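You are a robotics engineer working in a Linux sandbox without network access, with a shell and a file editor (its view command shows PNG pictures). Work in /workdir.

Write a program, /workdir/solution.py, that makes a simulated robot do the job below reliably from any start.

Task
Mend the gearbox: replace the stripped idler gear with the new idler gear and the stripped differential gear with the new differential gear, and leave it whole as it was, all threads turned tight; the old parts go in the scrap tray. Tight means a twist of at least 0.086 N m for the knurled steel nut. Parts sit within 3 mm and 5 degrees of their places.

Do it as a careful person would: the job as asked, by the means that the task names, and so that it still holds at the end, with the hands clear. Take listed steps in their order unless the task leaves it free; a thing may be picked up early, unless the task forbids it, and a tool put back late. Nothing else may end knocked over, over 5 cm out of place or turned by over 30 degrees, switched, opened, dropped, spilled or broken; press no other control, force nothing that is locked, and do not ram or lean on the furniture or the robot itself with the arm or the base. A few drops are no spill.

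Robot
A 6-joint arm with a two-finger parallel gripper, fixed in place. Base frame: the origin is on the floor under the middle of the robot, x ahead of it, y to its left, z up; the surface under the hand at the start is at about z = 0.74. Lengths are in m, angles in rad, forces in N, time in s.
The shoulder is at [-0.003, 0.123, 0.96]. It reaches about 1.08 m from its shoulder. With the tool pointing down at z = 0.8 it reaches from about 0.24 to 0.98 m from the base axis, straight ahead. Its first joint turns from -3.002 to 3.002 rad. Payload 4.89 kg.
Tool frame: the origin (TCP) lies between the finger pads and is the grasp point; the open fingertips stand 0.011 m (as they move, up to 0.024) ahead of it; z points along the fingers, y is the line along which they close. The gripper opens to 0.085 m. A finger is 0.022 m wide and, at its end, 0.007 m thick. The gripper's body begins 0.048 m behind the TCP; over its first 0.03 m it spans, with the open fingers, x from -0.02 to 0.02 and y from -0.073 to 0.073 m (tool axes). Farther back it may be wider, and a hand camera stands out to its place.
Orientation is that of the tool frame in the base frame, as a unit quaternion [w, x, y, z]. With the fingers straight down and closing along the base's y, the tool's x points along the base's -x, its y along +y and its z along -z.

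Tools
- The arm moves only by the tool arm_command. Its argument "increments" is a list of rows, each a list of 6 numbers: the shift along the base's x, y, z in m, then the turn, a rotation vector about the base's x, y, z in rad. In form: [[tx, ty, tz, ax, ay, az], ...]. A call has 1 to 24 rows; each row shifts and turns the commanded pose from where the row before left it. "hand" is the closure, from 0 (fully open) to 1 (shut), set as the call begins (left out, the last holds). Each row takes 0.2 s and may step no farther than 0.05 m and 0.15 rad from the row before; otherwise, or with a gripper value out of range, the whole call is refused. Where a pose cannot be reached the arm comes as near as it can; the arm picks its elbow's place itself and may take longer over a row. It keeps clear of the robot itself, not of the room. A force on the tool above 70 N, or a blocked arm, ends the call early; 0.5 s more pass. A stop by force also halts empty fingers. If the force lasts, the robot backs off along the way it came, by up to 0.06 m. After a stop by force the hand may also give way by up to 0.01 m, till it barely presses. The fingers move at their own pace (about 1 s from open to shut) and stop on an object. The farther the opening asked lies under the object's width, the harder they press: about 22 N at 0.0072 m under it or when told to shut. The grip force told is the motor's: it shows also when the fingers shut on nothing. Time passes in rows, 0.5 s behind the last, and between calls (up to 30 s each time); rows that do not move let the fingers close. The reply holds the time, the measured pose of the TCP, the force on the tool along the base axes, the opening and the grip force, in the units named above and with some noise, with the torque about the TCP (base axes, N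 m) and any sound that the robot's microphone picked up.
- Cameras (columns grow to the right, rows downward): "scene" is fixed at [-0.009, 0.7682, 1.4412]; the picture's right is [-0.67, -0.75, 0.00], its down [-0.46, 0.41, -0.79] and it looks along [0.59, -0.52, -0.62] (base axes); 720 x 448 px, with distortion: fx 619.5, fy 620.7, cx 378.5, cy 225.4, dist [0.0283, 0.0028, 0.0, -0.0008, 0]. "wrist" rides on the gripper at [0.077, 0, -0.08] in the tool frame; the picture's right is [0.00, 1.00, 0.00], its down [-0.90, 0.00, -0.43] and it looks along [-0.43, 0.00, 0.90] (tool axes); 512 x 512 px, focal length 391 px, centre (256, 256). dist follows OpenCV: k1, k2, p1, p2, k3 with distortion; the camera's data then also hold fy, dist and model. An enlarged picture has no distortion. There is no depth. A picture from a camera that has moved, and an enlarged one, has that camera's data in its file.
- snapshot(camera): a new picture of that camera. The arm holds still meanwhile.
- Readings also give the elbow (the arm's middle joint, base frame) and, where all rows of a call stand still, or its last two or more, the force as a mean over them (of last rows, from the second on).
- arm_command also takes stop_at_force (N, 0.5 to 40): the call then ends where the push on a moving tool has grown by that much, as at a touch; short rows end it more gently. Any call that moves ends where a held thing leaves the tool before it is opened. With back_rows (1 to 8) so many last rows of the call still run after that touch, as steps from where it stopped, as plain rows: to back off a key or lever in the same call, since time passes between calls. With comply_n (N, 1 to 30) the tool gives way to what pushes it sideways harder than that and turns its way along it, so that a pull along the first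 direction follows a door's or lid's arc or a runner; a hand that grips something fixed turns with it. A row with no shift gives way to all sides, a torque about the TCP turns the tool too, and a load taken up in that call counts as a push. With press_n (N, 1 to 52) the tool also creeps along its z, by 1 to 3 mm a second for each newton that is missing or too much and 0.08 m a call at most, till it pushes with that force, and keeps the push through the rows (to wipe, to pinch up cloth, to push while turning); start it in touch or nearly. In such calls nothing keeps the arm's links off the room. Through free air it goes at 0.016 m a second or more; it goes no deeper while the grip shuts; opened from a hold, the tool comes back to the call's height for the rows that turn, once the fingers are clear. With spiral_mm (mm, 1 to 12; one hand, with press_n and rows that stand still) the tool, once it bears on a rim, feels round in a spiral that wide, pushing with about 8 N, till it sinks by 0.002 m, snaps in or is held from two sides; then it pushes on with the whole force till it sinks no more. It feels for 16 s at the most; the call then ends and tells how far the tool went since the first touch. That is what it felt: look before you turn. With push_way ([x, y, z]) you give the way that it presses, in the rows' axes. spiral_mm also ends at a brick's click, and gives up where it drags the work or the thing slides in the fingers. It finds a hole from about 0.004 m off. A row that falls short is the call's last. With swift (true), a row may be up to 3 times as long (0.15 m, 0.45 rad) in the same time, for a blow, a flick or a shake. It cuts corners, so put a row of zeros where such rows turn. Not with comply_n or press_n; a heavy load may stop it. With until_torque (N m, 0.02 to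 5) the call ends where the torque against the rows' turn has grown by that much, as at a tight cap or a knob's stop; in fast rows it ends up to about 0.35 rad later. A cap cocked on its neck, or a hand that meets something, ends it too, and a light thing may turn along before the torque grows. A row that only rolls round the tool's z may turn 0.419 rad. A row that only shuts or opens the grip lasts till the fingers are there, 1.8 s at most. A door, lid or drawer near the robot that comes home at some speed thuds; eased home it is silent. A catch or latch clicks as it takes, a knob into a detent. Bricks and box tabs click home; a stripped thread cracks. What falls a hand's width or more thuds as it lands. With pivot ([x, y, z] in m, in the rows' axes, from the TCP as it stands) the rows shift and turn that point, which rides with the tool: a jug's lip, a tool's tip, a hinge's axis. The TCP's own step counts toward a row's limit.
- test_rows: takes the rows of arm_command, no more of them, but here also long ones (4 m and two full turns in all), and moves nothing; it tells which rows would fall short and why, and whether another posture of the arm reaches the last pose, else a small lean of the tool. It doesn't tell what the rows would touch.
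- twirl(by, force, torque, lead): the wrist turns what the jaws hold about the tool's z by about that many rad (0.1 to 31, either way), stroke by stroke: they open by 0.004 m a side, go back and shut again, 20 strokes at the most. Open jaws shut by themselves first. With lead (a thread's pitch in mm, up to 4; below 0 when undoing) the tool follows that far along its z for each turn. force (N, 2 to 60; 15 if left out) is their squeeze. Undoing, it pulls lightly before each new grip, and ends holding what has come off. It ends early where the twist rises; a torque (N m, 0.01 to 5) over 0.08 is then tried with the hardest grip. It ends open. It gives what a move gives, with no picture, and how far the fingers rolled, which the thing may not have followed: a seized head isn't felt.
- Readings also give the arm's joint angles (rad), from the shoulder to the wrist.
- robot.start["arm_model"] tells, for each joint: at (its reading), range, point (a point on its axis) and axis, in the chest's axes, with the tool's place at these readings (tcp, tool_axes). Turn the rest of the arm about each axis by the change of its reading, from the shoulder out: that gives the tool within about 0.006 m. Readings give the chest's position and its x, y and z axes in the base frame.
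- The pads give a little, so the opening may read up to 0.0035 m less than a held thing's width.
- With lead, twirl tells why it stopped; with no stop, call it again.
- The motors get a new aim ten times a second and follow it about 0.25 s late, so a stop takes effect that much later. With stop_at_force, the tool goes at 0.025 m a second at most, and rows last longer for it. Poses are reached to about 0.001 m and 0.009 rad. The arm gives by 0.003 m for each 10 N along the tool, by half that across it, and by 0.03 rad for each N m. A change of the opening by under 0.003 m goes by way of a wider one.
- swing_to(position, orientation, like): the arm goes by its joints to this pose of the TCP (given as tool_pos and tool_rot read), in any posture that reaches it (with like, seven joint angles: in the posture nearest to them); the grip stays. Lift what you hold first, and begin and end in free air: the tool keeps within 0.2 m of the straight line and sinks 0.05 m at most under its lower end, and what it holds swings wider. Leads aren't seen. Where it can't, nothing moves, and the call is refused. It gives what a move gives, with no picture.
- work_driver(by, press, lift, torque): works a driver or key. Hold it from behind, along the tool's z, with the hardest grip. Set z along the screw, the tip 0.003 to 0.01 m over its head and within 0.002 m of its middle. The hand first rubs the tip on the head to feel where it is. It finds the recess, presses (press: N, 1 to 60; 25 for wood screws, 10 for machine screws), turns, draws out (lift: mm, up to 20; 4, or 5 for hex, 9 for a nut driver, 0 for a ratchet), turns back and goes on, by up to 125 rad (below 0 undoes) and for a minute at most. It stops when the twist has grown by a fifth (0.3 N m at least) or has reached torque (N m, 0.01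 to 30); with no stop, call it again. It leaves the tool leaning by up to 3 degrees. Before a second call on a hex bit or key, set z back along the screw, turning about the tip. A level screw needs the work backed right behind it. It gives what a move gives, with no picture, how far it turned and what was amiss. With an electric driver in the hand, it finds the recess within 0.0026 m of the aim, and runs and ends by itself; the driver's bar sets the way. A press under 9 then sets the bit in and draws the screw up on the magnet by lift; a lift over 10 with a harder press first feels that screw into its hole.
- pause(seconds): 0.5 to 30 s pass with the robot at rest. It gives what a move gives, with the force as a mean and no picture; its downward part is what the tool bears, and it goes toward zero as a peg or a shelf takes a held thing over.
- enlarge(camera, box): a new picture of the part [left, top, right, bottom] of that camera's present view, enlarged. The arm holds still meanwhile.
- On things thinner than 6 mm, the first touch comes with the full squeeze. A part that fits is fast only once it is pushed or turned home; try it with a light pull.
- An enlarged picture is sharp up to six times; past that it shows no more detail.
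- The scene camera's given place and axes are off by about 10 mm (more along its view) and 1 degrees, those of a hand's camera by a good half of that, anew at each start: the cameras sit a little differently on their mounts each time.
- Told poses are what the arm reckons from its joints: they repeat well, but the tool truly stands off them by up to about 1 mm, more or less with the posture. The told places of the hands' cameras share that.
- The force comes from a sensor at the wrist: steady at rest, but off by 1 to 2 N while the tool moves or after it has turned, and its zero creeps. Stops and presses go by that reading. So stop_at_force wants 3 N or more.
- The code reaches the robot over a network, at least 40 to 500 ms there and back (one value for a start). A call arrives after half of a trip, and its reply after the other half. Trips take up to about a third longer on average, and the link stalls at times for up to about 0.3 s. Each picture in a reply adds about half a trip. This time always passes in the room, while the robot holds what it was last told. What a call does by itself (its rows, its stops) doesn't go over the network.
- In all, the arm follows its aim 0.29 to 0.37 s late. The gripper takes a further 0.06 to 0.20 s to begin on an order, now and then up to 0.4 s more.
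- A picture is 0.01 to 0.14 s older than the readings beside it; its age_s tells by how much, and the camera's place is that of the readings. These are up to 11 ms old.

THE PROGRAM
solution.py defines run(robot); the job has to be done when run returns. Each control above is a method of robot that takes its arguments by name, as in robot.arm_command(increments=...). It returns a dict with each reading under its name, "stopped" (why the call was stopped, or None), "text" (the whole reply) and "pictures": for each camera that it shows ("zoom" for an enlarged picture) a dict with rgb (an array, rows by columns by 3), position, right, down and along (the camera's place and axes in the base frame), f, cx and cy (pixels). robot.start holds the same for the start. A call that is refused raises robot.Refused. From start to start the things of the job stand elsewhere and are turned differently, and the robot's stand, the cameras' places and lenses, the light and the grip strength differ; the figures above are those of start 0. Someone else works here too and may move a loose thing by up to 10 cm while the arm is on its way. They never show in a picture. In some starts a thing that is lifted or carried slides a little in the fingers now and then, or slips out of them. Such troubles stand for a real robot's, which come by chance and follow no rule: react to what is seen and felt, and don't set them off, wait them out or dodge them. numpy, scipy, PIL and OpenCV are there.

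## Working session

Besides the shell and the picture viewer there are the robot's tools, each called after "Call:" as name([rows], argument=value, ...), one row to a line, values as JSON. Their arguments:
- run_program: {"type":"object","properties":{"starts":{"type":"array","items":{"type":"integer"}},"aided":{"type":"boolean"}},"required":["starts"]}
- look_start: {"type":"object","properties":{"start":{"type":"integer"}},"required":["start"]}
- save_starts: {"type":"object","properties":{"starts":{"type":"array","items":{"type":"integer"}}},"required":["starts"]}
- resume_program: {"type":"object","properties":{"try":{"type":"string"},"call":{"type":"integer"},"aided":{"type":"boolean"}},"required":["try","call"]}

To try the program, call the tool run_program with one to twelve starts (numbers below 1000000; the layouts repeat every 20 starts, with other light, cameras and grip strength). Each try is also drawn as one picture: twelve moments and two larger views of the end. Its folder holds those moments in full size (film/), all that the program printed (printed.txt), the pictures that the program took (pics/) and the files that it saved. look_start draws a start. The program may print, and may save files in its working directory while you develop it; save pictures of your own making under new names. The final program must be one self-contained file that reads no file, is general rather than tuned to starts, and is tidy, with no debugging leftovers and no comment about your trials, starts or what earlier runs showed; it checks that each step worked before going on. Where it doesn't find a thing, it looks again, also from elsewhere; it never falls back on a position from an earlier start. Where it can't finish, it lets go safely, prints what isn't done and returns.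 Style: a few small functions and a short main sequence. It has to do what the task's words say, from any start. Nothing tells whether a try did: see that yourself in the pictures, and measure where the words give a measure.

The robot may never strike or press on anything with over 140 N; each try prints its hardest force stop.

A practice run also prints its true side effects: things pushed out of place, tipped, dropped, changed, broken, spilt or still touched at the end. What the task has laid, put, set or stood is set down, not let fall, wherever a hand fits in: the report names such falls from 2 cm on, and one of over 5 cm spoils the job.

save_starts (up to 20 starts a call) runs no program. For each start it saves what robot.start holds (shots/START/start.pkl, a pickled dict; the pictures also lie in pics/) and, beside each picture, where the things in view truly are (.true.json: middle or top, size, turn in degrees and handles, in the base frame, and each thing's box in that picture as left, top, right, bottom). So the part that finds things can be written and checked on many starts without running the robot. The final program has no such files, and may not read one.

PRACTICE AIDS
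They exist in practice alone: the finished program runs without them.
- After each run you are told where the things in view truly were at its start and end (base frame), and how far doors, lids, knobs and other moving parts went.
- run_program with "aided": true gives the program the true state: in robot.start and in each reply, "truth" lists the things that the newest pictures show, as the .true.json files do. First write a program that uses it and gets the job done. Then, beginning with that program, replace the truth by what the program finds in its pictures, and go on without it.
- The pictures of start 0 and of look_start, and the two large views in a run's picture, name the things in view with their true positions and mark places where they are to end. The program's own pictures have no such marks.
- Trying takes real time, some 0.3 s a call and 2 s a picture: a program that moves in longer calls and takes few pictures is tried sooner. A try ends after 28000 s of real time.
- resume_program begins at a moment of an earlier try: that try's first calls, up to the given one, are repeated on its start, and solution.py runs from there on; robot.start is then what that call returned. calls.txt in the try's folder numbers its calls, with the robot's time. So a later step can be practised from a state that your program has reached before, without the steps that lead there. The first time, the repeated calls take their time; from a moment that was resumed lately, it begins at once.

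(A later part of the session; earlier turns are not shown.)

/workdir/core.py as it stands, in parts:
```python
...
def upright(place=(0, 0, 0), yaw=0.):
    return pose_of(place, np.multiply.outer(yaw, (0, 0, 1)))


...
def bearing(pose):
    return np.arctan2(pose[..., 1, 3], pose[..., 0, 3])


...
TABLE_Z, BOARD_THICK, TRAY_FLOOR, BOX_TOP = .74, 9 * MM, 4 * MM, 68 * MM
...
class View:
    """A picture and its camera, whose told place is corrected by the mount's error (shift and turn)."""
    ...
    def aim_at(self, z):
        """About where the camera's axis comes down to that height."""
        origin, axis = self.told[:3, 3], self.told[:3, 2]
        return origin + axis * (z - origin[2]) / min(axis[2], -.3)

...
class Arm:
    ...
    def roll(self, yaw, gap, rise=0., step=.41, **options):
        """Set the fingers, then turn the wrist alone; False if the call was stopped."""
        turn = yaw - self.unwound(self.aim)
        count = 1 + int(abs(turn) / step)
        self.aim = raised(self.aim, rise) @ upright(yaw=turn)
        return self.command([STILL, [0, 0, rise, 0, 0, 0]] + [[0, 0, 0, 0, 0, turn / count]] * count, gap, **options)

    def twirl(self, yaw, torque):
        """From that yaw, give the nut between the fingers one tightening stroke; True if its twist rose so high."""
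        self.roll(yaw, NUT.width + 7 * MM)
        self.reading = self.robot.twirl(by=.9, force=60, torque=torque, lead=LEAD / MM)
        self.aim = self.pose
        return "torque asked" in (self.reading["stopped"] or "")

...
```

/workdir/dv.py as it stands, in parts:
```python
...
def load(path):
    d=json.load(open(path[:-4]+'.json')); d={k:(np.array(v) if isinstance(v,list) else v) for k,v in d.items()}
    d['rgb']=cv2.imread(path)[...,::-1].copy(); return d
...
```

View /workdir/runs/026_start51/film.png

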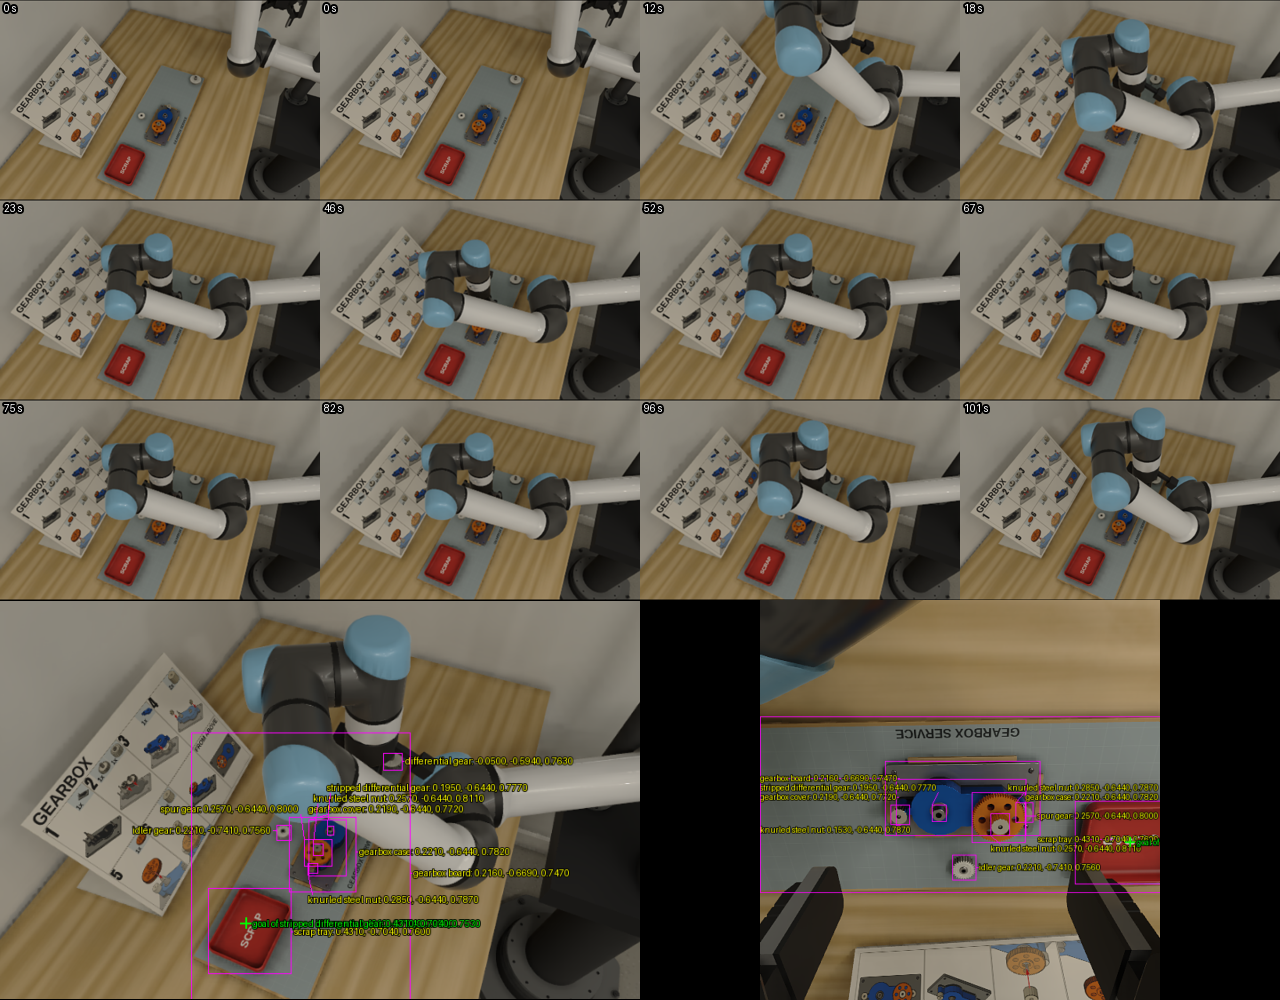

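Call:
save_starts(starts=[51,44,31,11])

```text
shots/51: start.pkl, pics/000_scene.true.json, pics/000_wrist.true.json
shots/44: start.pkl, pics/000_scene.true.json, pics/000_wrist.true.json
shots/31: start.pkl, pics/000_scene.true.json, pics/000_wrist.true.json
shots/11: start.pkl, pics/000_scene.true.json, pics/000_wrist.true.json
```

```bash
cd /workdir && cat > t51.py <<'EOF'
import pickle,glob,numpy as np
np.set_printoptions(precision=2,suppress=True,linewidth=200)
for f in sorted(glob.glob('shots/*/start.pkl'),key=lambda f:(int(f.split('/')[1])%20,int(f.split('/')[1]))):
    s=pickle.load(open(f,'rb'))
    print(f.split('/')[1].rjust(5),np.array(s['tool_pos']),np.array(s['tool_rot']),np.array(s['joint angles']),np.array(s['elbow']))
s=pickle.load(open('shots/51/start.pkl','rb'))
print({k:v for k,v in s.items() if k!='pictures'})
EOF
python3 t51.py
```

```text
    0 [0.36 0.3  1.03] [ 0.  0.  1. -0.] [ 0.47 -0.19  0.    2.02  1.83  1.57  0.47] [-0.01 -0.03  1.38]
 1000 [ 0.55 -0.11  1.09] [0. 0. 1. 0.] [-0.49 -0.01  0.    1.72  1.7   1.57 -0.49] [0.06 0.01 1.38]
 1020 [ 0.61 -0.01  1.02] [0. 0. 1. 0.] [-0.27  0.14  0.    1.74  1.88  1.57 -0.27] [ 0.12 -0.01  1.38]
    1 [0.22 0.53 1.07] [0. 0. 1. 0.] [1.03 0.13 0.   1.61 1.74 1.57 1.03] [0.08 0.05 1.38]
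 1001 [0.16 0.5  1.05] [ 0.  0.  1. -0.] [1.1  0.03 0.   1.77 1.8  1.57 1.1 ] [0.06 0.02 1.39]
 1021 [0.48 0.27 1.  ] [0. 0. 1. 0.] [0.29 0.04 0.   1.9  1.94 1.57 0.29] [0.07 0.01 1.39]
    2 [0.57 0.21 1.04] [-0.  0.  1.  0.] [0.15 0.13 0.   1.69 1.83 1.57 0.15] [0.12 0.02 1.38]
 1002 [0.28 0.51 1.09] [0. 0. 1. 0.] [0.92 0.13 0.   1.57 1.7  1.57 0.92] [0.09 0.05 1.38]
 1022 [0.4  0.18 1.05] [0. 0. 1. 0.] [ 0.13 -0.3   0.    2.05  1.75  1.57  0.13] [-0.07 -0.01  1.37]
    3 [ 0.51 -0.38  1.04] [0. 0. 1. 0.] [-0.93  0.22  0.    1.6   1.82  1.57 -0.92] [ 0.12 -0.07  1.37]
 1003 [ 0.45 -0.3   1.06] [0. 0. 1. 0.] [-0.92 -0.02  0.    1.8   1.78  1.57 -0.92] [0.06 0.01 1.39]
 1023 [ 0.16 -0.46  1.03] [0. 0. 1. 0.] [-1.65 -0.06  0.    1.93  1.87  1.57 -1.65] [0.07 0.03 1.38]
    4 [0.02 0.58 1.1 ] [-0.  0.  1.  0.] [1.41 0.19 0.   1.48 1.67 1.57 1.41] [0.07 0.08 1.38]
   44 [0.02 0.57 1.09] [0. 0. 1. 0.] [1.4  0.16 0.   1.54 1.7  1.57 1.4 ] [0.06 0.07 1.38]
 1004 [0.2  0.39 1.06] [ 0.  0.  1. -0.] [ 0.89 -0.22  0.    1.97  1.75  1.57  0.89] [-0.   -0.07  1.38]
 1024 [0.19 0.46 1.09] [0. 0. 1. 0.] [ 1.02 -0.07  0.    1.78  1.71  1.57  1.02] [ 0.04 -0.02  1.38]
    5 [ 0.32 -0.33  1.06] [ 0.  0.  1. -0.] [-1.22 -0.2   0.    1.96  1.75  1.57 -1.22] [0.04 0.08 1.38]
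 1005 [ 0.27 -0.45  1.03] [0. 0. 1. 0.] [-1.4   0.    0.    1.86  1.86  1.57 -1.4 ] [0.07 0.   1.39]
 1025 [ 0.21 -0.49  1.07] [-0. -0.  1.  0.] [-1.54  0.01  0.    1.75  1.76  1.57 -1.54] [ 0.07 -0.01  1.39]
    6 [0.39 0.29 1.06] [ 0. -0.  1.  0.] [ 0.41 -0.16  0.    1.93  1.76  1.57  0.4 ] [-0.01 -0.02  1.38]
 1006 [0.53 0.17 1.04] [ 0.  0.  1. -0.] [0.09 0.02 0.   1.82 1.83 1.57 0.09] [0.07 0.01 1.38]
 1026 [0.44 0.45 1.01] [0. 0. 1. 0.] [0.64 0.25 0.   1.63 1.87 1.57 0.64] [0.14 0.07 1.37]
    7 [ 0.28 -0.48  1.02] [0. 0. 1. 0.] [-1.41  0.09  0.    1.8   1.89  1.57 -1.4 ] [ 0.07 -0.04  1.38]
 1007 [ 0.13 -0.46  1.05] [ 0. -0.  1.  0.] [-1.71 -0.07  0.    1.89  1.82  1.57 -1.71] [0.07 0.03 1.38]
 1027 [ 0.51 -0.24  1.05] [ 0.  0.  1. -0.] [-0.76  0.04  0.    1.76  1.8   1.57 -0.76] [ 0.08 -0.01  1.39]
    8 [ 0.05 -0.45  1.06] [ 0.  0.  1. -0.] [-1.91 -0.13  0.    1.91  1.78  1.57 -1.91] [0.09 0.05 1.38]
 1008 [ 0.19 -0.41  1.07] [0. 0. 1. 0.] [-1.58 -0.2   0.    1.92  1.73  1.57 -1.58] [0.07 0.08 1.38]
 1028 [ 0.2  -0.46  1.  ] [0. 0. 1. 0.] [-1.56  0.    0.    1.95  1.95  1.57 -1.56] [ 0.07 -0.    1.38]
    9 [0.58 0.03 1.05] [ 0. -0.  1. -0.] [-0.21  0.05  0.    1.75  1.8   1.57 -0.21] [0.08 0.   1.39]
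 1009 [0.42 0.33 1.01] [0. 0. 1. 0.] [0.46 0.01 0.   1.91 1.92 1.57 0.46] [0.06 0.01 1.39]
 1029 [0.18 0.57 1.01] [ 0.  0.  1. -0.] [1.12 0.22 0.   1.67 1.89 1.57 1.12] [0.1  0.09 1.37]
   10 [-0.04  0.46  1.1 ] [0. 0. 1. 0.] [ 1.5  -0.1   0.    1.78  1.68  1.57  1.5 ] [ 0.05 -0.04  1.38]
 1010 [-0.2   0.45  1.02] [0. 0. 1. 0.] [1.83 0.08 0.   1.81 1.9  1.57 1.83] [0.04 0.03 1.38]
 1030 [0.2  0.51 1.08] [0. 0. 1. 0.] [1.05 0.06 0.   1.66 1.72 1.57 1.06] [0.07 0.03 1.38]
   11 [ 0.56 -0.28  1.  ] [0. 0. 1. 0.] [-0.75  0.22  0.    1.69  1.91  1.57 -0.75] [ 0.13 -0.06  1.38]
   31 [ 0.32 -0.48  1.03] [0. 0. 1. 0.] [-1.33  0.11  0.    1.73  1.85  1.57 -1.33] [ 0.08 -0.04  1.38]
   51 [-0.12 -0.37  1.1 ] [0. 0. 1. 0.] [ 1.46 -1.58  0.    1.42 -0.16  1.57  1.46] [ 0.01 -0.42  0.96]
 1011 [ 0.33 -0.34  1.05] [ 0. -0.  1.  0.] [-1.21 -0.15  0.    1.95  1.8   1.57 -1.22] [0.04 0.06 1.38]
 1031 [ 0.46 -0.35  1.  ] [0. 0. 1. 0.] [-0.98  0.12  0.    1.83  1.95  1.57 -0.98] [ 0.09 -0.04  1.38]
   12 [ 0.56 -0.05  1.06] [0. 0. 1. 0.] [-0.36  0.    0.    1.79  1.79  1.57 -0.36] [0.06 0.01 1.38]
 1012 [0.4  0.26 1.08] [0. 0. 1. 0.] [ 0.33 -0.18  0.    1.89  1.71  1.57  0.33] [-0.02 -0.02  1.38]
 1032 [ 0.42 -0.24  1.  ] [ 0. -0.  1.  0.] [-0.9  -0.14  0.    2.08  1.94  1.57 -0.9 ] [0.03 0.05 1.38]
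   13 [0.65 0.08 1.07] [0. 0. 1. 0.] [-0.09  0.22  0.    1.51  1.74  1.57 -0.09] [ 0.15 -0.    1.38]
 1013 [ 0.13 -0.51  1.07] [0. 0. 1. 0.] [-1.69  0.04  0.    1.73  1.77  1.57 -1.69] [ 0.07 -0.02  1.39]
 1033 [ 0.03 -0.47  0.99] [0. 0. 1. 0.] [-1.92 -0.01  0.    1.98  1.96  1.57 -1.92] [0.07 0.   1.39]
   14 [0.55 0.12 1.  ] [0. 0. 1. 0.] [-0.03  0.04  0.    1.89  1.93  1.57 -0.03] [0.08 0.01 1.39]
 1014 [0.55 0.13 1.05] [0. 0. 1. 0.] [-0.01  0.01  0.    1.8   1.8   1.57 -0.01] [0.06 0.01 1.39]
 1034 [ 0.49 -0.07  1.05] [ 0. -0.  1. -0.] [-0.47 -0.15  0.    1.94  1.79  1.57 -0.47] [0.01 0.04 1.38]
   15 [-0.32  0.52  1.01] [ 0. -0.  1.  0.] [2.   0.37 0.   1.47 1.84 1.57 2.  ] [-0.01  0.14  1.36]
 1015 [-0.05  0.59  1.04] [ 0. -0.  1.  0.] [1.53 0.26 0.   1.55 1.8  1.57 1.53] [0.06 0.11 1.37]
 1035 [0.03 0.54 1.07] [0. 0. 1. 0.] [1.37 0.09 0.   1.66 1.75 1.57 1.37] [0.06 0.04 1.38]
   16 [0.23 0.42 1.  ] [0. 0. 1. 0.] [ 0.89 -0.07  0.    2.02  1.95  1.57  0.89] [ 0.04 -0.02  1.38]
 1016 [0.16 0.48 1.04] [ 0. -0.  1. -0.] [ 1.09 -0.02  0.    1.87  1.84  1.57  1.09] [ 0.05 -0.    1.39]
 1036 [-0.03  0.58  0.99] [0. 0. 1. 0.] [1.49 0.24 0.   1.69 1.93 1.57 1.49] [0.06 0.1  1.37]
   17 [0.52 0.31 1.09] [0. 0. 1. 0.] [0.35 0.12 0.   1.57 1.69 1.57 0.35] [0.1  0.02 1.38]
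 1017 [0.39 0.48 1.03] [ 0. -0.  1.  0.] [0.73 0.2  0.   1.65 1.85 1.57 0.73] [0.12 0.06 1.38]
 1037 [ 0.53 -0.08  1.06] [-0.  0.  1. -0.] [-0.46 -0.07  0.    1.85  1.78  1.57 -0.46] [0.04 0.02 1.38]
   18 [ 0.28 -0.54  1.03] [0. 0. 1. 0.] [-1.42  0.21  0.    1.64  1.85  1.57 -1.42] [ 0.08 -0.09  1.38]
 1018 [ 0.52 -0.17  1.  ] [ 0.  0.  1. -0.] [-0.63  0.01  0.    1.94  1.95  1.57 -0.63] [0.07 0.   1.39]
 1038 [-0.15 -0.76  0.97] [0. 0. 1. 0.] [-2.01  0.75  0.    0.96  1.72  1.57 -2.01] [-0.06 -0.27  1.27]
   19 [ 0.42 -0.3   0.99] [0. 0. 1. 0.] [-0.99 -0.04  0.    2.    1.96  1.57 -0.99] [0.06 0.02 1.39]
 1019 [ 0.13 -0.57  1.  ] [0. 0. 1. 0.] [-1.69  0.2   0.    1.72  1.93  1.57 -1.69] [ 0.06 -0.09  1.38]
 1039 [-0.2  -0.75  0.97] [-0.  0.  1. -0.] [-2.07  0.76  0.    0.94  1.71  1.57 -2.07] [-0.07 -0.26  1.27]
{'stopped': None, 'text': 'clock: 0.0\ntool_pos: [-0.1158, -0.3703, 1.1024]\ntool_rot: [0.001, 0.0, 1.0, 0.0]\ncontact_force: [0.0, 0.0, 0.0]\nft_torque: [0.0, 0.0, 0.0]\nfinger_gap: 0.0853\ngrip_force: 0.1\njoint angles: [1.459, -1.576, 0.0, 1.417, -0.161, 1.573, 1.461]\nelbow: [0.006, -0.422, 0.9571]\nchest position: [0.0001, 0.0001, 0.9599]\nchest axes: [[1.0, 0.0, 0.0], [0.0, 1.0, 0.0], [0.0, 0.0, 1.0]]', 'clock': 0.0, 'tool_pos': [-0.1158, -0.3703, 1.1024], 'tool_rot': [0.001, 0.0, 1.0, 0.0], 'contact_force': [0.0, 0.0, 0.0], 'ft_torque': [0.0, 0.0, 0.0], 'finger_gap': 0.0853, 'grip_force': 0.1, 'joint angles': [1.459, -1.576, 0.0, 1.417, -0.161, 1.573, 1.461], 'elbow': [0.006, -0.422, 0.9571], 'chest position': [0.0001, 0.0001, 0.9599], 'chest axes': [[1.0, 0.0, 0.0], [0.0, 1.0, 0.0], [0.0, 0.0, 1.0]], 'arm_model': {'at': [1.45979, -1.57673, 0.0, 1.41633, -0.16092, 1.57219, 1.46014], 'range': [[-2.96706, 2.96706], [-1.65806, 1.95477], [0.0, 0.0], [0.03491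, 2.86234], [-1.15192, 4.76475], [-2.96706, 2.96706], [-3.05433, 3.05433]], 'point': [[0.06, 0.0, 0.0], [-0.0772, 0.0153, 0.0], [-0.0772, 0.0153, 0.0], [0.006, -0.4216, -0.0025], [-0.0009, -0.4838, 0.3844], [-0.1272, -0.4697, 0.3844], [-0.116, -0.3704, 0.2844]], 'axis': [[0.0, 0.0, 1.0], [-0.9939, 0.1107, 0.0], [0.0, 0.0, 0.0], [-0.9939, 0.1107, 0.0], [0.9939, -0.1107, 0.0], [-0.1107, -0.9939, 0.0006], [0.0013, -0.0007, -1.0]], 'slides': [False, False, False, False, False, False, False], 'tcp': [-0.1158, -0.3705, 0.1423], 'tool_axes': [[-1.0, 0.0003, -0.0013], [0.0003, 1.0, -0.0007], [0.0013, -0.0007, -1.0]]}}
```

```bash
cd /workdir && for d in runs/0{1,2}*; do [ -f $d/log.txt ] || continue; c=$(grep -m1 "T gearbox cover" $d/log.txt | sed -E 's/.*yaw ([-0-9.]+).*/\1/'); [ -z "$c" ] && continue; l=$(grep -E "T knurled steel nut .*0\.81[01]\]" $d/log.txt | tail -1 | sed -E 's/^\[([0-9]+) .*yaw ([-0-9.]+) tilt ([0-9]+).*/\1 \2 \3/'); n=$(grep -c -E "(DROP|TROUBLE).*spur gear's nut" $d/log.txt); echo "${d#runs/} $c $l $n"; done | awk '$3>300{d=($4-$2+720)%360; printf "%s rel %d tilt %s ev %s | ",$1,d,$5,$6}'; echo; diff <(cut -d' ' -f4 runs/026_start44/calls.txt) <(cut -d' ' -f4 runs/025_start36/calls.txt) | head -40
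```

```text
015_start10 rel 161 tilt 0 ev 1 | 015_start12 rel 43 tilt 0 ev 0 | 015_start13 rel 205 tilt 0 ev 0 | 015_start14 rel 343 tilt 0 ev 0 | 015_start15 rel 197 tilt 0 ev 0 | 015_start16 rel 199 tilt 0 ev 0 | 015_start17 rel 204 tilt 0 ev 0 | 015_start18 rel 48 tilt 0 ev 0 | 015_start9 rel 345 tilt 0 ev 0 | 019_start0 rel 161 tilt 0 ev 0 | 019_start2 rel 199 tilt 0 ev 0 | 019_start3 rel 205 tilt 0 ev 1 | 019_start4 rel 199 tilt 0 ev 0 | 019_start6 rel 210 tilt 0 ev 0 | 
85d84
< arm_command
88d86
< arm_command
112a111
> arm_command
151,152d149
< arm_command
< arm_command
155d151
< arm_command
228d223
< arm_command
232d226
< arm_command
354a349,351
> arm_command
> arm_command
> arm_command
434d430
< arm_command
438d433
< arm_command
452d446
< arm_command
459d452
< arm_command
523,524d515
< arm_command
< arm_command
591d581
< twirl
593,595d582
< twirl
< arm_command
< twirl
637d623
< arm_command
654d639
< arm_command
```

Call:
save_starts(starts=[2003,2005,2007,2008,2011,2013,2018,2019,2023,2025,2027,2028,2031,2033,2038,2039,2051,2071,2091,2111])

```text
shots/2003: start.pkl, pics/000_scene.true.json, pics/000_wrist.true.json
shots/2005: start.pkl, pics/000_scene.true.json, pics/000_wrist.true.json
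shots/2007: start.pkl, pics/000_scene.true.json, pics/000_wrist.true.json
shots/2008: start.pkl, pics/000_scene.true.json, pics/000_wrist.true.json
shots/2011: start.pkl, pics/000_scene.true.json, pics/000_wrist.true.json
shots/2013: start.pkl, pics/000_scene.true.json, pics/000_wrist.true.json
shots/2018: start.pkl, pics/000_scene.true.json, pics/000_wrist.true.json
shots/2019: start.pkl, pics/000_scene.true.json, pics/000_wrist.true.json
shots/2023: start.pkl, pics/000_scene.true.json, pics/000_wrist.true.json
shots/2025: start.pkl, pics/000_scene.true.json, pics/000_wrist.true.json
shots/2027: start.pkl, pics/000_scene.true.json, pics/000_wrist.true.json
shots/2028: start.pkl, pics/000_scene.true.json, pics/000_wrist.true.json
shots/2031: start.pkl, pics/000_scene.true.json, pics/000_wrist.true.json
shots/2033: start.pkl, pics/000_scene.true.json, pics/000_wrist.true.json
shots/2038: start.pkl, pics/000_scene.true.json, pics/000_wrist.true.json
shots/2039: start.pkl, pics/000_scene.true.json, pics/000_wrist.true.json
shots/2051: start.pkl, pics/000_scene.true.json, pics/000_wrist.true.json
shots/2071: start.pkl, pics/000_scene.true.json, pics/000_wrist.true.json
shots/2091: start.pkl, pics/000_scene.true.json, pics/000_wrist.true.json
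shots/2111: start.pkl, pics/000_scene.true.json, pics/000_wrist.true.json
```

Call:
save_starts(starts=[2131,2151,2171,2191,2211,2231,2251,2271,2048,2068,2088,2059,2079,2099,2004,2015,2035,2055,2010,2030])

```text
shots/2131: start.pkl, pics/000_scene.true.json, pics/000_wrist.true.json
shots/2151: start.pkl, pics/000_scene.true.json, pics/000_wrist.true.json
shots/2171: start.pkl, pics/000_scene.true.json, pics/000_wrist.true.json
shots/2191: start.pkl, pics/000_scene.true.json, pics/000_wrist.true.json
shots/2211: start.pkl, pics/000_scene.true.json, pics/000_wrist.true.json
shots/2231: start.pkl, pics/000_scene.true.json, pics/000_wrist.true.json
shots/2251: start.pkl, pics/000_scene.true.json, pics/000_wrist.true.json
shots/2271: start.pkl, pics/000_scene.true.json, pics/000_wrist.true.json
shots/2048: start.pkl, pics/000_scene.true.json, pics/000_wrist.true.json
shots/2068: start.pkl, pics/000_scene.true.json, pics/000_wrist.true.json
shots/2088: start.pkl, pics/000_scene.true.json, pics/000_wrist.true.json
shots/2059: start.pkl, pics/000_scene.true.json, pics/000_wrist.true.json
shots/2079: start.pkl, pics/000_scene.true.json, pics/000_wrist.true.json
shots/2099: start.pkl, pics/000_scene.true.json, pics/000_wrist.true.json
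shots/2004: start.pkl, pics/000_scene.true.json, pics/000_wrist.true.json
shots/2015: start.pkl, pics/000_scene.true.json, pics/000_wrist.true.json
shots/2035: start.pkl, pics/000_scene.true.json, pics/000_wrist.true.json
shots/2055: start.pkl, pics/000_scene.true.json, pics/000_wrist.true.json
shots/2010: start.pkl, pics/000_scene.true.json, pics/000_wrist.true.json
shots/2030: start.pkl, pics/000_scene.true.json, pics/000_wrist.true.json
```

```bash
cd /workdir && cat > t51.py <<'EOF'
import pickle,glob,numpy as np
np.set_printoptions(precision=2,suppress=True,linewidth=200)
n=0
for f in sorted(glob.glob('shots/*/start.pkl'),key=lambda f:(int(f.split('/')[1])%20,int(f.split('/')[1]))):
    s=pickle.load(open(f,'rb')); q=np.array(s['joint angles']); n+=1
    b=np.arctan2(s['tool_pos'][1],s['tool_pos'][0])
    if s['elbow'][2]<1.34 or abs(q[5]-1.57)>.1 or abs(q[6]-q[0])>.1 or abs(q[0]-b)>.6 or abs(b)>2.0:
        print(f.split('/')[1].rjust(5),np.array(s['tool_pos']),round(b,2),q,np.array(s['elbow']), np.array(s['pictures']['scene']['position']))
print(n)
EOF
python3 t51.py
```

```text
 2008 [-0.12 -0.77  0.97] -1.73 [-1.98  0.75  0.    0.97  1.72  1.57 -1.98] [-0.05 -0.27  1.27] [ 0.69 -0.26  1.58]
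   51 [-0.12 -0.37  1.1 ] -1.87 [ 1.46 -1.58  0.    1.42 -0.16  1.57  1.46] [ 0.01 -0.42  0.96] [ 0.66 -0.43  1.64]
 2031 [-0.14 -0.76  1.  ] -1.76 [-2.    0.74  0.    0.92  1.66  1.57 -2.  ] [-0.05 -0.26  1.27] [ 0.74 -0.33  1.41]
 2051 [-0.15 -0.36  1.1 ] -1.96 [ 1.37 -1.57  0.    1.4  -0.17  1.57  1.37] [-0.03 -0.41  0.96] [ 0.86 -0.33  1.4 ]
 2131 [-0.16 -0.35  1.1 ] -1.99 [ 1.35 -1.57  0.    1.4  -0.18  1.57  1.35] [-0.04 -0.41  0.96] [ 0.75 -0.19  1.45]
 2151 [-0.19 -0.75  1.05] -1.82 [-2.06  0.75  0.    0.76  1.51  1.57 -2.06] [-0.07 -0.26  1.27] [ 0.76 -0.28  1.35]
   15 [-0.32  0.52  1.01] 2.13 [2.   0.37 0.   1.47 1.84 1.57 2.  ] [-0.01  0.14  1.36] [-0.65  0.65  1.38]
 1038 [-0.15 -0.76  0.97] -1.76 [-2.01  0.75  0.    0.96  1.72  1.57 -2.01] [-0.06 -0.27  1.27] [ 0.82 -0.29  1.52]
 1039 [-0.2  -0.75  0.97] -1.83 [-2.07  0.76  0.    0.94  1.71  1.57 -2.07] [-0.07 -0.26  1.27] [ 0.67 -0.13  1.45]
 2019 [-0.17 -0.76  1.01] -1.79 [-2.04  0.74  0.    0.89  1.63  1.57 -2.04] [-0.06 -0.26  1.27] [ 0.71 -0.13  1.41]
103
```

```bash
cd /workdir && for r in 015_start9 015_start14 015_start12 015_start13; do echo "== $r"; grep -E "T knurled steel nut" runs/$r/log.txt | tail -7 | cut -c1-100;  grep -E "'torque'" runs/$r/log.txt | tail -3 | sed -E 's/ F \[[^]]*\]//' | cut -c1-230; done; for r in 026_start44 026_start55; do echo $r; grep -n twirl runs/$r/calls.txt | cut -d: -f2 | tr '\n' ';'; echo; done
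```

```text
== 015_start9
[521 1074]    T knurled steel nut [0.544, 0.254, 0.8] yaw 121.0 tilt 0
[528 1084]    T knurled steel nut [0.543, 0.254, 0.791] yaw 121.0 tilt 0
[561 1206]    T knurled steel nut [0.543, 0.254, 0.787] yaw 92.0 tilt 0
[614 1298]    T knurled steel nut [0.544, 0.358, 0.83] yaw 110.0 tilt 0
[617 1302]    T knurled steel nut [0.545, 0.358, 0.824] yaw 110.0 tilt 0
[627 1317]    T knurled steel nut [0.543, 0.358, 0.815] yaw 109.0 tilt 0
[661 1449]    T knurled steel nut [0.543, 0.358, 0.811] yaw -105.0 tilt 0
[653 1411]   . 0 {'by': 0.9, 'force': 60, 'torque': 0.12, 'lead': 0.7} (542.8 358.2 831.1 y61.5 l0.3) Tz 0.04 gap 0.0276 0.3  
[655 1427]   . 0 {'by': 0.9, 'force': 60, 'torque': 0.12, 'lead': 0.7} (542.7 358.3 831.2 y87.7 l0.2) Tz -0.01 gap 0.0276 0.1 STOP the twist at the wrist rose to the torque asked for fingers rolled: 0.279 | strokes: 2 | stopped: t
[657 1444]   . 0 {'by': 0.9, 'force': 60, 'torque': 0.18, 'lead': 0.7} (542.9 358.6 831.2 y87.0 l0.2) Tz 0.0 gap 0.0276 0.1 STOP the twist at the wrist rose to the torque asked for fingers rolled: 0.419 | strokes: 2 | stopped: the
== 015_start14
[539 1261]    T knurled steel nut [0.594, 0.335, 0.787] yaw 112.0 tilt 0
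[539 1261]    T knurled steel nut [0.594, 0.203, 0.787] yaw 97.0 tilt 0
[591 1358]    T knurled steel nut [0.594, 0.203, 0.787] yaw 98.0 tilt 0
[591 1358]    T knurled steel nut [0.594, 0.307, 0.831] yaw 107.0 tilt 1
[594 1361]    T knurled steel nut [0.594, 0.307, 0.825] yaw 107.0 tilt 0
[601 1373]    T knurled steel nut [0.594, 0.307, 0.815] yaw 106.0 tilt 0
[635 1499]    T knurled steel nut [0.594, 0.307, 0.811] yaw -107.0 tilt 0
[627 1466]   . 0 {'by': 0.9, 'force': 60, 'torque': 0.12, 'lead': 0.7} (593.6 306.8 831.5 y61.2 l0.2) Tz -0.02 gap 0.028 0.1  
[629 1483]   . 0 {'by': 0.9, 'force': 60, 'torque': 0.12, 'lead': 0.7} (593.8 307.1 831.4 y87.0 l0.2) Tz -0.01 gap 0.0276 0.1 STOP the twist at the wrist rose to the torque asked for fingers rolled: 0.419 | strokes: 2 | stopped: t
[631 1494]   . 0 {'by': 0.9, 'force': 60, 'torque': 0.18, 'lead': 0.7} (593.8 307.1 831.2 y61.6 l0.0) Tz -0.03 gap 0.0276 0.0  
== 015_start12
[534 1160]    T knurled steel nut [0.644, 0.053, 0.787] yaw 117.0 tilt 0
[587 1245]    T knurled steel nut [0.644, 0.156, 0.831] yaw 134.0 tilt 0
[590 1248]    T knurled steel nut [0.644, 0.157, 0.824] yaw 134.0 tilt 0
[597 1259]    T knurled steel nut [0.644, 0.157, 0.815] yaw 134.0 tilt 0
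[629 1381]    T knurled steel nut [0.644, 0.184, 0.787] yaw 116.0 tilt 0
[629 1381]    T knurled steel nut [0.644, 0.052, 0.787] yaw 117.0 tilt 0
[629 1381]    T knurled steel nut [0.644, 0.156, 0.811] yaw -47.0 tilt 0
[530 1154]   . 0 {'by': 0.9, 'force': 60, 'torque': 0.18, 'lead': 0.7} (644.6 52.8 807.7 y102.9 l0.1) Tz -0.02 gap 0.0264 0.1 STOP the twist at the wrist rose to the torque asked for fingers rolled: 0.017 | strokes: 2 | stopped: t
[623 1360]   . 0 {'by': 0.9, 'force': 60, 'torque': 0.12, 'lead': 0.7} (644.1 155.7 831.5 y106.7 l0.6) Tz -0.01 gap 0.0267 0.1 STOP the twist at the wrist rose to the torque asked for fingers rolled: 0.454 | strokes: 2 | stopped: 
[625 1375]   . 0 {'by': 0.9, 'force': 60, 'torque': 0.18, 'lead': 0.7} (643.8 156.1 831.5 y103.4 l0.5) Tz 0.0 gap 0.0267 0.0 STOP the twist at the wrist rose to the torque asked for fingers rolled: 0.14 | strokes: 2 | stopped: the
== 015_start13
[539 1118]    T knurled steel nut [0.386, -0.644, 0.787] yaw 23.0 tilt 0
[539 1118]    T knurled steel nut [0.254, -0.644, 0.787] yaw 15.0 tilt 0
[592 1201]    T knurled steel nut [0.358, -0.644, 0.83] yaw 26.0 tilt 0
[595 1204]    T knurled steel nut [0.358, -0.645, 0.824] yaw 26.0 tilt 1
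[602 1214]    T knurled steel nut [0.253, -0.644, 0.787] yaw 15.0 tilt 0
[602 1214]    T knurled steel nut [0.357, -0.644, 0.815] yaw 26.0 tilt 0
[634 1333]    T knurled steel nut [0.358, -0.644, 0.811] yaw 25.0 tilt 0
[535 1113]   . 0 {'by': 0.9, 'force': 60, 'torque': 0.18, 'lead': 0.7} (254.3 -643.9 808.7 y-0.1 l0.3) Tz -0.01 gap 0.0277 0.0 STOP the twist at the wrist rose to the torque asked for fingers rolled: 0.14 | strokes: 2 | stopped: t
[628 1311]   . 0 {'by': 0.9, 'force': 60, 'torque': 0.12, 'lead': 0.7} (358.1 -644.1 831.5 y9.2 l0.1) Tz 0.0 gap 0.0277 0.0 STOP the twist at the wrist rose to the torque asked for fingers rolled: 0.017 | strokes: 2 | stopped: the
[630 1328]   . 0 {'by': 0.9, 'force': 60, 'torque': 0.18, 'lead': 0.7} (358.1 -644.1 831.5 y7.3 l0.2) Tz -0.01 gap 0.0277 0.1 STOP the twist at the wrist rose to the torque asked for fingers rolled: 0.244 | strokes: 2 | stopped: t
026_start44
525 963.9 s twirl;527 979.1 s twirl;591 1112.2 s twirl;593 1121.3 s twirl;595 1130.2 s twirl;597 1146.8 s twirl;599 1163.3 s twirl;703 1360.6 s twirl;705 1376.7 s twirl;707 1393.5 s twirl;
026_start55
522 925.0 s twirl;524 940.0 s twirl;589 1065.7 s twirl;591 1074.1 s twirl;593 1082.6 s twirl;595 1091.0 s twirl;597 1099.7 s twirl;599 1115.6 s twirl;601 1131.1 s twirl;706 1335.6 s twirl;708 1351.9 s twirl;
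```

```bash
cd /workdir && cat > x5.py <<'EOF'


def run(robot):
    arm = Arm(robot)
    scene = View(robot.snapshot(camera="scene")["pictures"]["scene"])
    b = bearing(upright(scene.aim_at(TABLE_Z)))
    print('bearing', b, 'own', bearing(arm.pose))
    def attempt(place, yaw, like):
        pose = upright(place, yaw)
        quat = np.roll((Rot.from_matrix(pose[:3, :3]) * Rot.from_rotvec((0, np.pi, 0))).as_quat(), 1)
        try:
            r = robot.swing_to(position=list(map(float, place)), orientation=quat.tolist(), like=list(map(float, like)))
            print('OK', np.round(place, 2), r['text'].replace('\n', ' | ')[:520]); arm.reading = r
            return r['elbow'][2] > 1.2
        except robot.Refused as e:
            print('refused', np.round(place, 2), e)
    for radius, z in ((.55, 1.1), (.45, 1.25), (.4, 1.4)):
        if attempt((radius * np.cos(b), radius * np.sin(b), z), b, [b, 0, 0, 1.8, 1.8, 1.57, 0]):
            return
    j = arm.reading["joint angles"][0]
    for radius, z in ((.45, 1.25), (.4, 1.4), (.3, 1.5)):
        if attempt((radius * np.cos(j), radius * np.sin(j), z), 0, [j, 0, 0, 1.8, 1.8, 1.57, j]):
            return
EOF
cat core.py x5.py > solution.py
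```

```text
(no output)
```

Call:
run_program(starts=[51,2051], aided=true)

```text
start 51: the program ran to its end; ended at 6 s after 5 calls; force stops 0; side effects: none; picture: runs/030_start51/film.png
truly, at the start (base frame, m): idler gear middle [0.221, -0.741, 0.756], turned -23.0 degrees; differential gear middle [-0.05, -0.594, 0.763], turned -176.0 degrees; gearbox cover middle [0.219, -0.644, 0.772], turned 180.0 degrees; spur gear middle [0.257, -0.644, 0.8], turned -180.0 degrees; knurled steel nut middle [0.285, -0.644, 0.787], turned 180.0 degrees; knurled steel nut middle [0.153, -0.644, 0.787], turned 180.0 degrees; knurled steel nut middle [0.257, -0.644, 0.811], turned 180.0 degrees; stripped differential gear middle [0.195, -0.644, 0.777], turned -180.0 degrees; scrap top [0.431, -0.704, 0.753], turned -180.0 degrees
truly, at the end (base frame, m): idler gear middle [0.221, -0.741, 0.756], turned -23.0 degrees; differential gear middle [-0.05, -0.594, 0.763], turned -176.0 degrees; gearbox cover middle [0.219, -0.644, 0.772], turned 180.0 degrees; spur gear middle [0.257, -0.644, 0.8], turned -180.0 degrees; knurled steel nut middle [0.285, -0.644, 0.787], turned 180.0 degrees; knurled steel nut middle [0.153, -0.644, 0.787], turned 180.0 degrees; knurled steel nut middle [0.257, -0.644, 0.811], turned 180.0 degrees; stripped differential gear middle [0.195, -0.644, 0.777], turned -180.0 degrees; scrap top [0.431, -0.704, 0.753], turned -180.0 degrees
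bearing -1.4139776790752014 own -1.8738810783124442
refused [ 0.09 -0.54  1.1 ] it found no way there; nothing moved
refused [ 0.07 -0.44  1.25] it found no way there; nothing moved
refused [ 0.06 -0.4   1.4 ] it found no way there; nothing moved
OK [0.05 0.45 1.25] clock: 6.2 | tool_pos: [0.0504, 0.4471, 1.2499] | tool_rot: [-0.001, 0.0, 1.0, 0.001] | contact_force: [-0.1, 0.0, 0.0] | ft_torque: [0.02, -0.04, 0.01] | finger_gap: 0.0853 | grip_force: 0.0 | joint angles: [1.286, -0.117, 0.0, 1.405, 1.288, 1.569, 1.288] | elbow: [0.0392, -0.0461, 1.3819] | chest position: [-0.0, 0.0001, 0.9599] | chest axes: [[1.0, 0.0001, 0.0], [-0.0001, 1.0, 0.0], [0.0, 0.0, 1.0]]

start 2051: the program ran to its end; ended at 7 s after 5 calls; force stops 0; side effects: none; picture: runs/030_start2051/film.png
truly, at the start (base frame, m): idler gear middle [0.221, -0.741, 0.756], turned -23.0 degrees; differential gear middle [-0.05, -0.594, 0.763], turned -176.0 degrees; gearbox cover middle [0.219, -0.644, 0.772], turned 180.0 degrees; spur gear middle [0.257, -0.644, 0.8], turned -180.0 degrees; knurled steel nut middle [0.285, -0.644, 0.787], turned 180.0 degrees; knurled steel nut middle [0.153, -0.644, 0.787], turned 180.0 degrees; knurled steel nut middle [0.257, -0.644, 0.811], turned 180.0 degrees; stripped differential gear middle [0.195, -0.644, 0.777], turned -180.0 degrees; scrap top [0.431, -0.704, 0.753], turned -180.0 degrees
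truly, at the end (base frame, m): idler gear middle [0.221, -0.741, 0.756], turned -23.0 degrees; differential gear middle [-0.05, -0.594, 0.763], turned -176.0 degrees; gearbox cover middle [0.219, -0.644, 0.772], turned 180.0 degrees; spur gear middle [0.257, -0.644, 0.8], turned -180.0 degrees; knurled steel nut middle [0.285, -0.644, 0.787], turned 180.0 degrees; knurled steel nut middle [0.153, -0.644, 0.787], turned 180.0 degrees; knurled steel nut middle [0.257, -0.644, 0.811], turned 180.0 degrees; stripped differential gear middle [0.195, -0.644, 0.777], turned -180.0 degrees; scrap top [0.431, -0.704, 0.753], turned -180.0 degrees
bearing -1.5308697030147127 own -1.9649926097483819
refused [ 0.02 -0.55  1.1 ] it found no way there; nothing moved
refused [ 0.02 -0.45  1.25] it found no way there; nothing moved
refused [ 0.02 -0.4   1.4 ] it found no way there; nothing moved
OK [0.09 0.44 1.25] clock: 6.7 | tool_pos: [0.089, 0.4412, 1.25] | tool_rot: [-0.003, 0.0, 1.0, 0.0] | contact_force: [-0.3, 0.1, -0.5] | ft_torque: [-0.01, -0.03, 0.0] | finger_gap: 0.0852 | grip_force: 0.1 | joint angles: [1.194, -0.129, 0.0, 1.414, 1.283, 1.566, 1.194] | elbow: [0.0331, -0.0479, 1.381] | chest position: [0.0, 0.0002, 0.9599] | chest axes: [[1.0, 0.0, 0.0], [0.0, 1.0, 0.0], [0.0, 0.0, 1.0]]
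```

View /workdir/runs/030_start51/film.png

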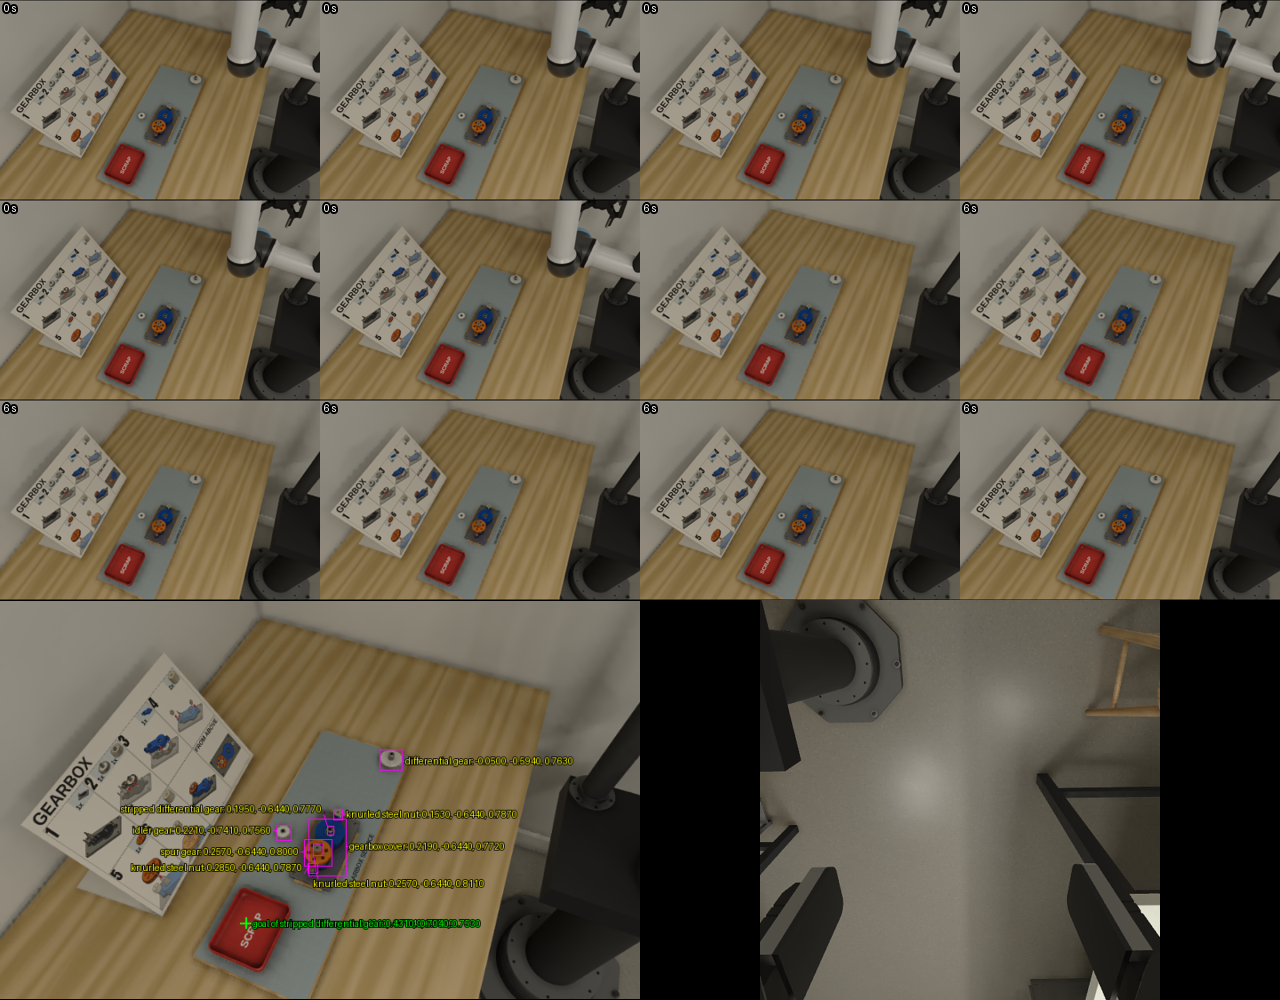

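```bash
cd /workdir && ./build.sh final && sed -n '/^def swing/,+0p' src/d_arm.py; cat ed.py; cat fake.py | head -60
```

```text
def sub(f,a,b,n=1):
    s=open(f).read(); assert s.count(a)==n,(f,a,s.count(a)); open(f,'w').write(s.replace(a,b))
A,B,C,D,E_,F,G=['src/'+n+'.py' for n in 'a_head b_models c_vision d_arm e_bench f_work g_job'.split()]
import pickle,sys
from dv import *
import core
class Fake:
    class Refused(Exception): pass
    def __init__(s,n):
        s.start=pickle.load(open(f'shots/{n}/start.pkl','rb')); s.p=np.array(s.start['tool_pos']); s.R=Rot.from_quat(np.roll(s.start['tool_rot'],-1)); s.gap=.085; s.width=0; s.verbose=True
    def reply(s,stop=None):
        return dict(tool_pos=s.p.tolist(),tool_rot=np.roll(s.R.as_quat(),1).tolist(),finger_gap=s.gap,stopped=stop,text='',**{'joint angles':[np.arctan2(s.p[1],s.p[0])-.19]})
    def arm_command(s,increments,hand=None,stop_at_force=None,**k):
        assert len(increments)<=24
        for r in increments:
            assert norm(r[:3])<=.05 and (norm(r[3:])<=.15 or (norm(r[:5])<1e-9 and abs(r[5])<.419)),r
            s.p=s.p+r[:3]; s.R=Rot.from_rotvec(r[3:])*s.R
        if hand is not None: s.gap=max(np.interp(hand,CLOSURES[::-1],GAPS[::-1]),s.width-MM)
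        r=s.reply('touch' if stop_at_force==3.5 else None)
        if s.verbose:
            a=Arm.__new__(Arm); a.reading=r; p=inv(s.case)@a.pose
            print(len(increments),(p[:3,3]*1e3).round(1),'yaw %.0f lean %.0f'%(np.degrees(yaw_of(p)),np.degrees(lean_of(p))),hand,stop_at_force)
        return r
    def test_rows(s,increments): assert len(increments)<=24; return dict(text='fine')
def setup(n):
    r=Fake(n); top_nut = make_part("spur gear's nut", NUT, STEEL, 38, 68, 67); spur = make_part("spur gear", SPUR, ORANGE, 38, 56, 67)
    nuts = [make_part("cover's nut", NUT, STEEL, y, 44, 43) for y in (-66, 66)]; cover = make_part("cover", COVER, NAVY, 0, 32, 67)
    old = [make_part("stripped idler gear", IDLER, BROWN, 15, 28, 27), make_part("stripped differential gear", DIFF, BROWN, -24, 42, 27)]
    new = [Part(gear.name.replace("stripped", "new"), gear.kind, WHITE, gear.seat, gear.pin_top) for gear in old]
    m = Mechanic(r, [top_nut, spur, *nuts, cover] + old + new); m.set_case(box0(n)); r.case=m.case; m.tray=m.case@upright((.06,.212,0))
    return r,m
if __name__=='__main__':
    for n in (10,11):
        r,m=setup(n); r.verbose=False; m.hover(m.case,.2); r.verbose=n==10
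        nut=m.parts[0]; nut.mounted=False; nut.kind=NUT.upsets[n-10]; nut.pose=m.case@upright((.02,-.14,nut.kind.height),1); r.width=.018
        m.pick_up(nut,nut.kind.slant); print('axis',m.load[0,:3]@nut.kind.axis); r.verbose=True; m.tip_over(); print(inv(m.case)@nut.pose)
        r.verbose=False; nut.kind=NUT; m.pick_up(nut); m.lay_aside()
        for p in m.parts[1:7]:
            r.width=p.kind.width; m.pick_up(p); r.verbose=p.kind is COVER and n==10
            m.lay_aside() if 'stripped' not in p.name else m.lay_down(m.free_place(m.tray, TRAY_FLOOR, (0, .03 if p.kind is IDLER else -.02)))
            r.verbose=False; print(p.name,((inv(m.case)@p.pose)[:3,3]*1e3).round(),np.degrees(yaw_of(inv(m.case)@p.pose)).round())
```

```bash
cd /workdir && cat > solution.py <<'EOF'
def show(robot):
    r = robot.snapshot(camera="wrist")
    print([(t['centre'], t['yaw'], t['tilt']) for t in r['truth'] if 'nut' in t['name']])
def run(robot):
    show(robot)
    for torque in (.09, .12):
        r = robot.twirl(by=.9, force=60, torque=torque, lead=.7)
        print(torque, r['stopped'], '|', [l for l in r['text'].split('\n') if 'rolled' in l or 'strokes' in l])
        show(robot)
EOF
```

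```text
(no output)
```

Call:
resume_program(try="026_start44", call=707, aided=true)

```text
start 44: the program ran to its end; ended at 1422 s after 5 calls; force stops 0; side effects: none; picture: runs/031_start44/film.png
truly, at the start (base frame, m): idler gear middle [0.351, 0.544, 0.756], turned 90.0 degrees; differential gear middle [0.274, 0.501, 0.763], turned -36.0 degrees; gearbox cover middle [0.159, 0.681, 0.772], turned -45.0 degrees; spur gear middle [0.132, 0.708, 0.8], turned -45.0 degrees; knurled steel nut middle [0.112, 0.728, 0.787], turned -45.0 degrees; knurled steel nut middle [0.206, 0.634, 0.787], turned -45.0 degrees; knurled steel nut middle [0.132, 0.708, 0.811], turned -45.0 degrees; stripped differential gear middle [0.176, 0.664, 0.777], turned -45.0 degrees; scrap top [0.052, 0.873, 0.753], turned -45.0 degrees; gearbox case middle [0.158, 0.682, 0.782], turned -45.0 degrees; gearbox board middle [0.179, 0.696, 0.747], turned -45.0 degrees
truly, at the end (base frame, m): differential gear middle [0.176, 0.663, 0.777], turned -30.0 degrees; gearbox cover middle [0.159, 0.68, 0.772], turned -45.0 degrees; spur gear middle [0.132, 0.707, 0.8], turned -43.0 degrees; knurled steel nut middle [0.113, 0.726, 0.787], turned 140.0 degrees; knurled steel nut middle [0.206, 0.633, 0.787], turned 126.0 degrees; knurled steel nut middle [0.132, 0.707, 0.811], turned -56.0 degrees; stripped idler gear middle [0.03, 0.892, 0.76], turned -40.0 degrees; stripped differential gear middle [0.064, 0.856, 0.767], turned -42.0 degrees; scrap top [0.052, 0.873, 0.753], turned -45.0 degrees; gearbox case middle [0.158, 0.681, 0.782], turned -45.0 degrees; gearbox board middle [0.179, 0.696, 0.747], turned -45.0 degrees; scrap tray middle [0.052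, 0.873, 0.76], turned -45.0 degrees; gearbox leaflet middle [0.284, 0.967, 0.873], turned -47.0 degrees
[([0.113, 0.726, 0.787], 140.0, 0), ([0.206, 0.633, 0.787], 126.0, 0), ([0.132, 0.707, 0.811], -58.0, 0)]
0.09 the twist at the wrist rose to the torque asked for | ['fingers rolled: 0.0', 'strokes: 2']
[([0.113, 0.726, 0.787], 140.0, 0), ([0.206, 0.633, 0.787], 126.0, 0), ([0.132, 0.707, 0.811], -57.0, 0)]
0.12 the twist at the wrist rose to the torque asked for | ['fingers rolled: 0.087', 'strokes: 2']
[([0.113, 0.726, 0.787], 140.0, 0), ([0.206, 0.633, 0.787], 126.0, 0), ([0.132, 0.707, 0.811], -56.0, 0)]
```

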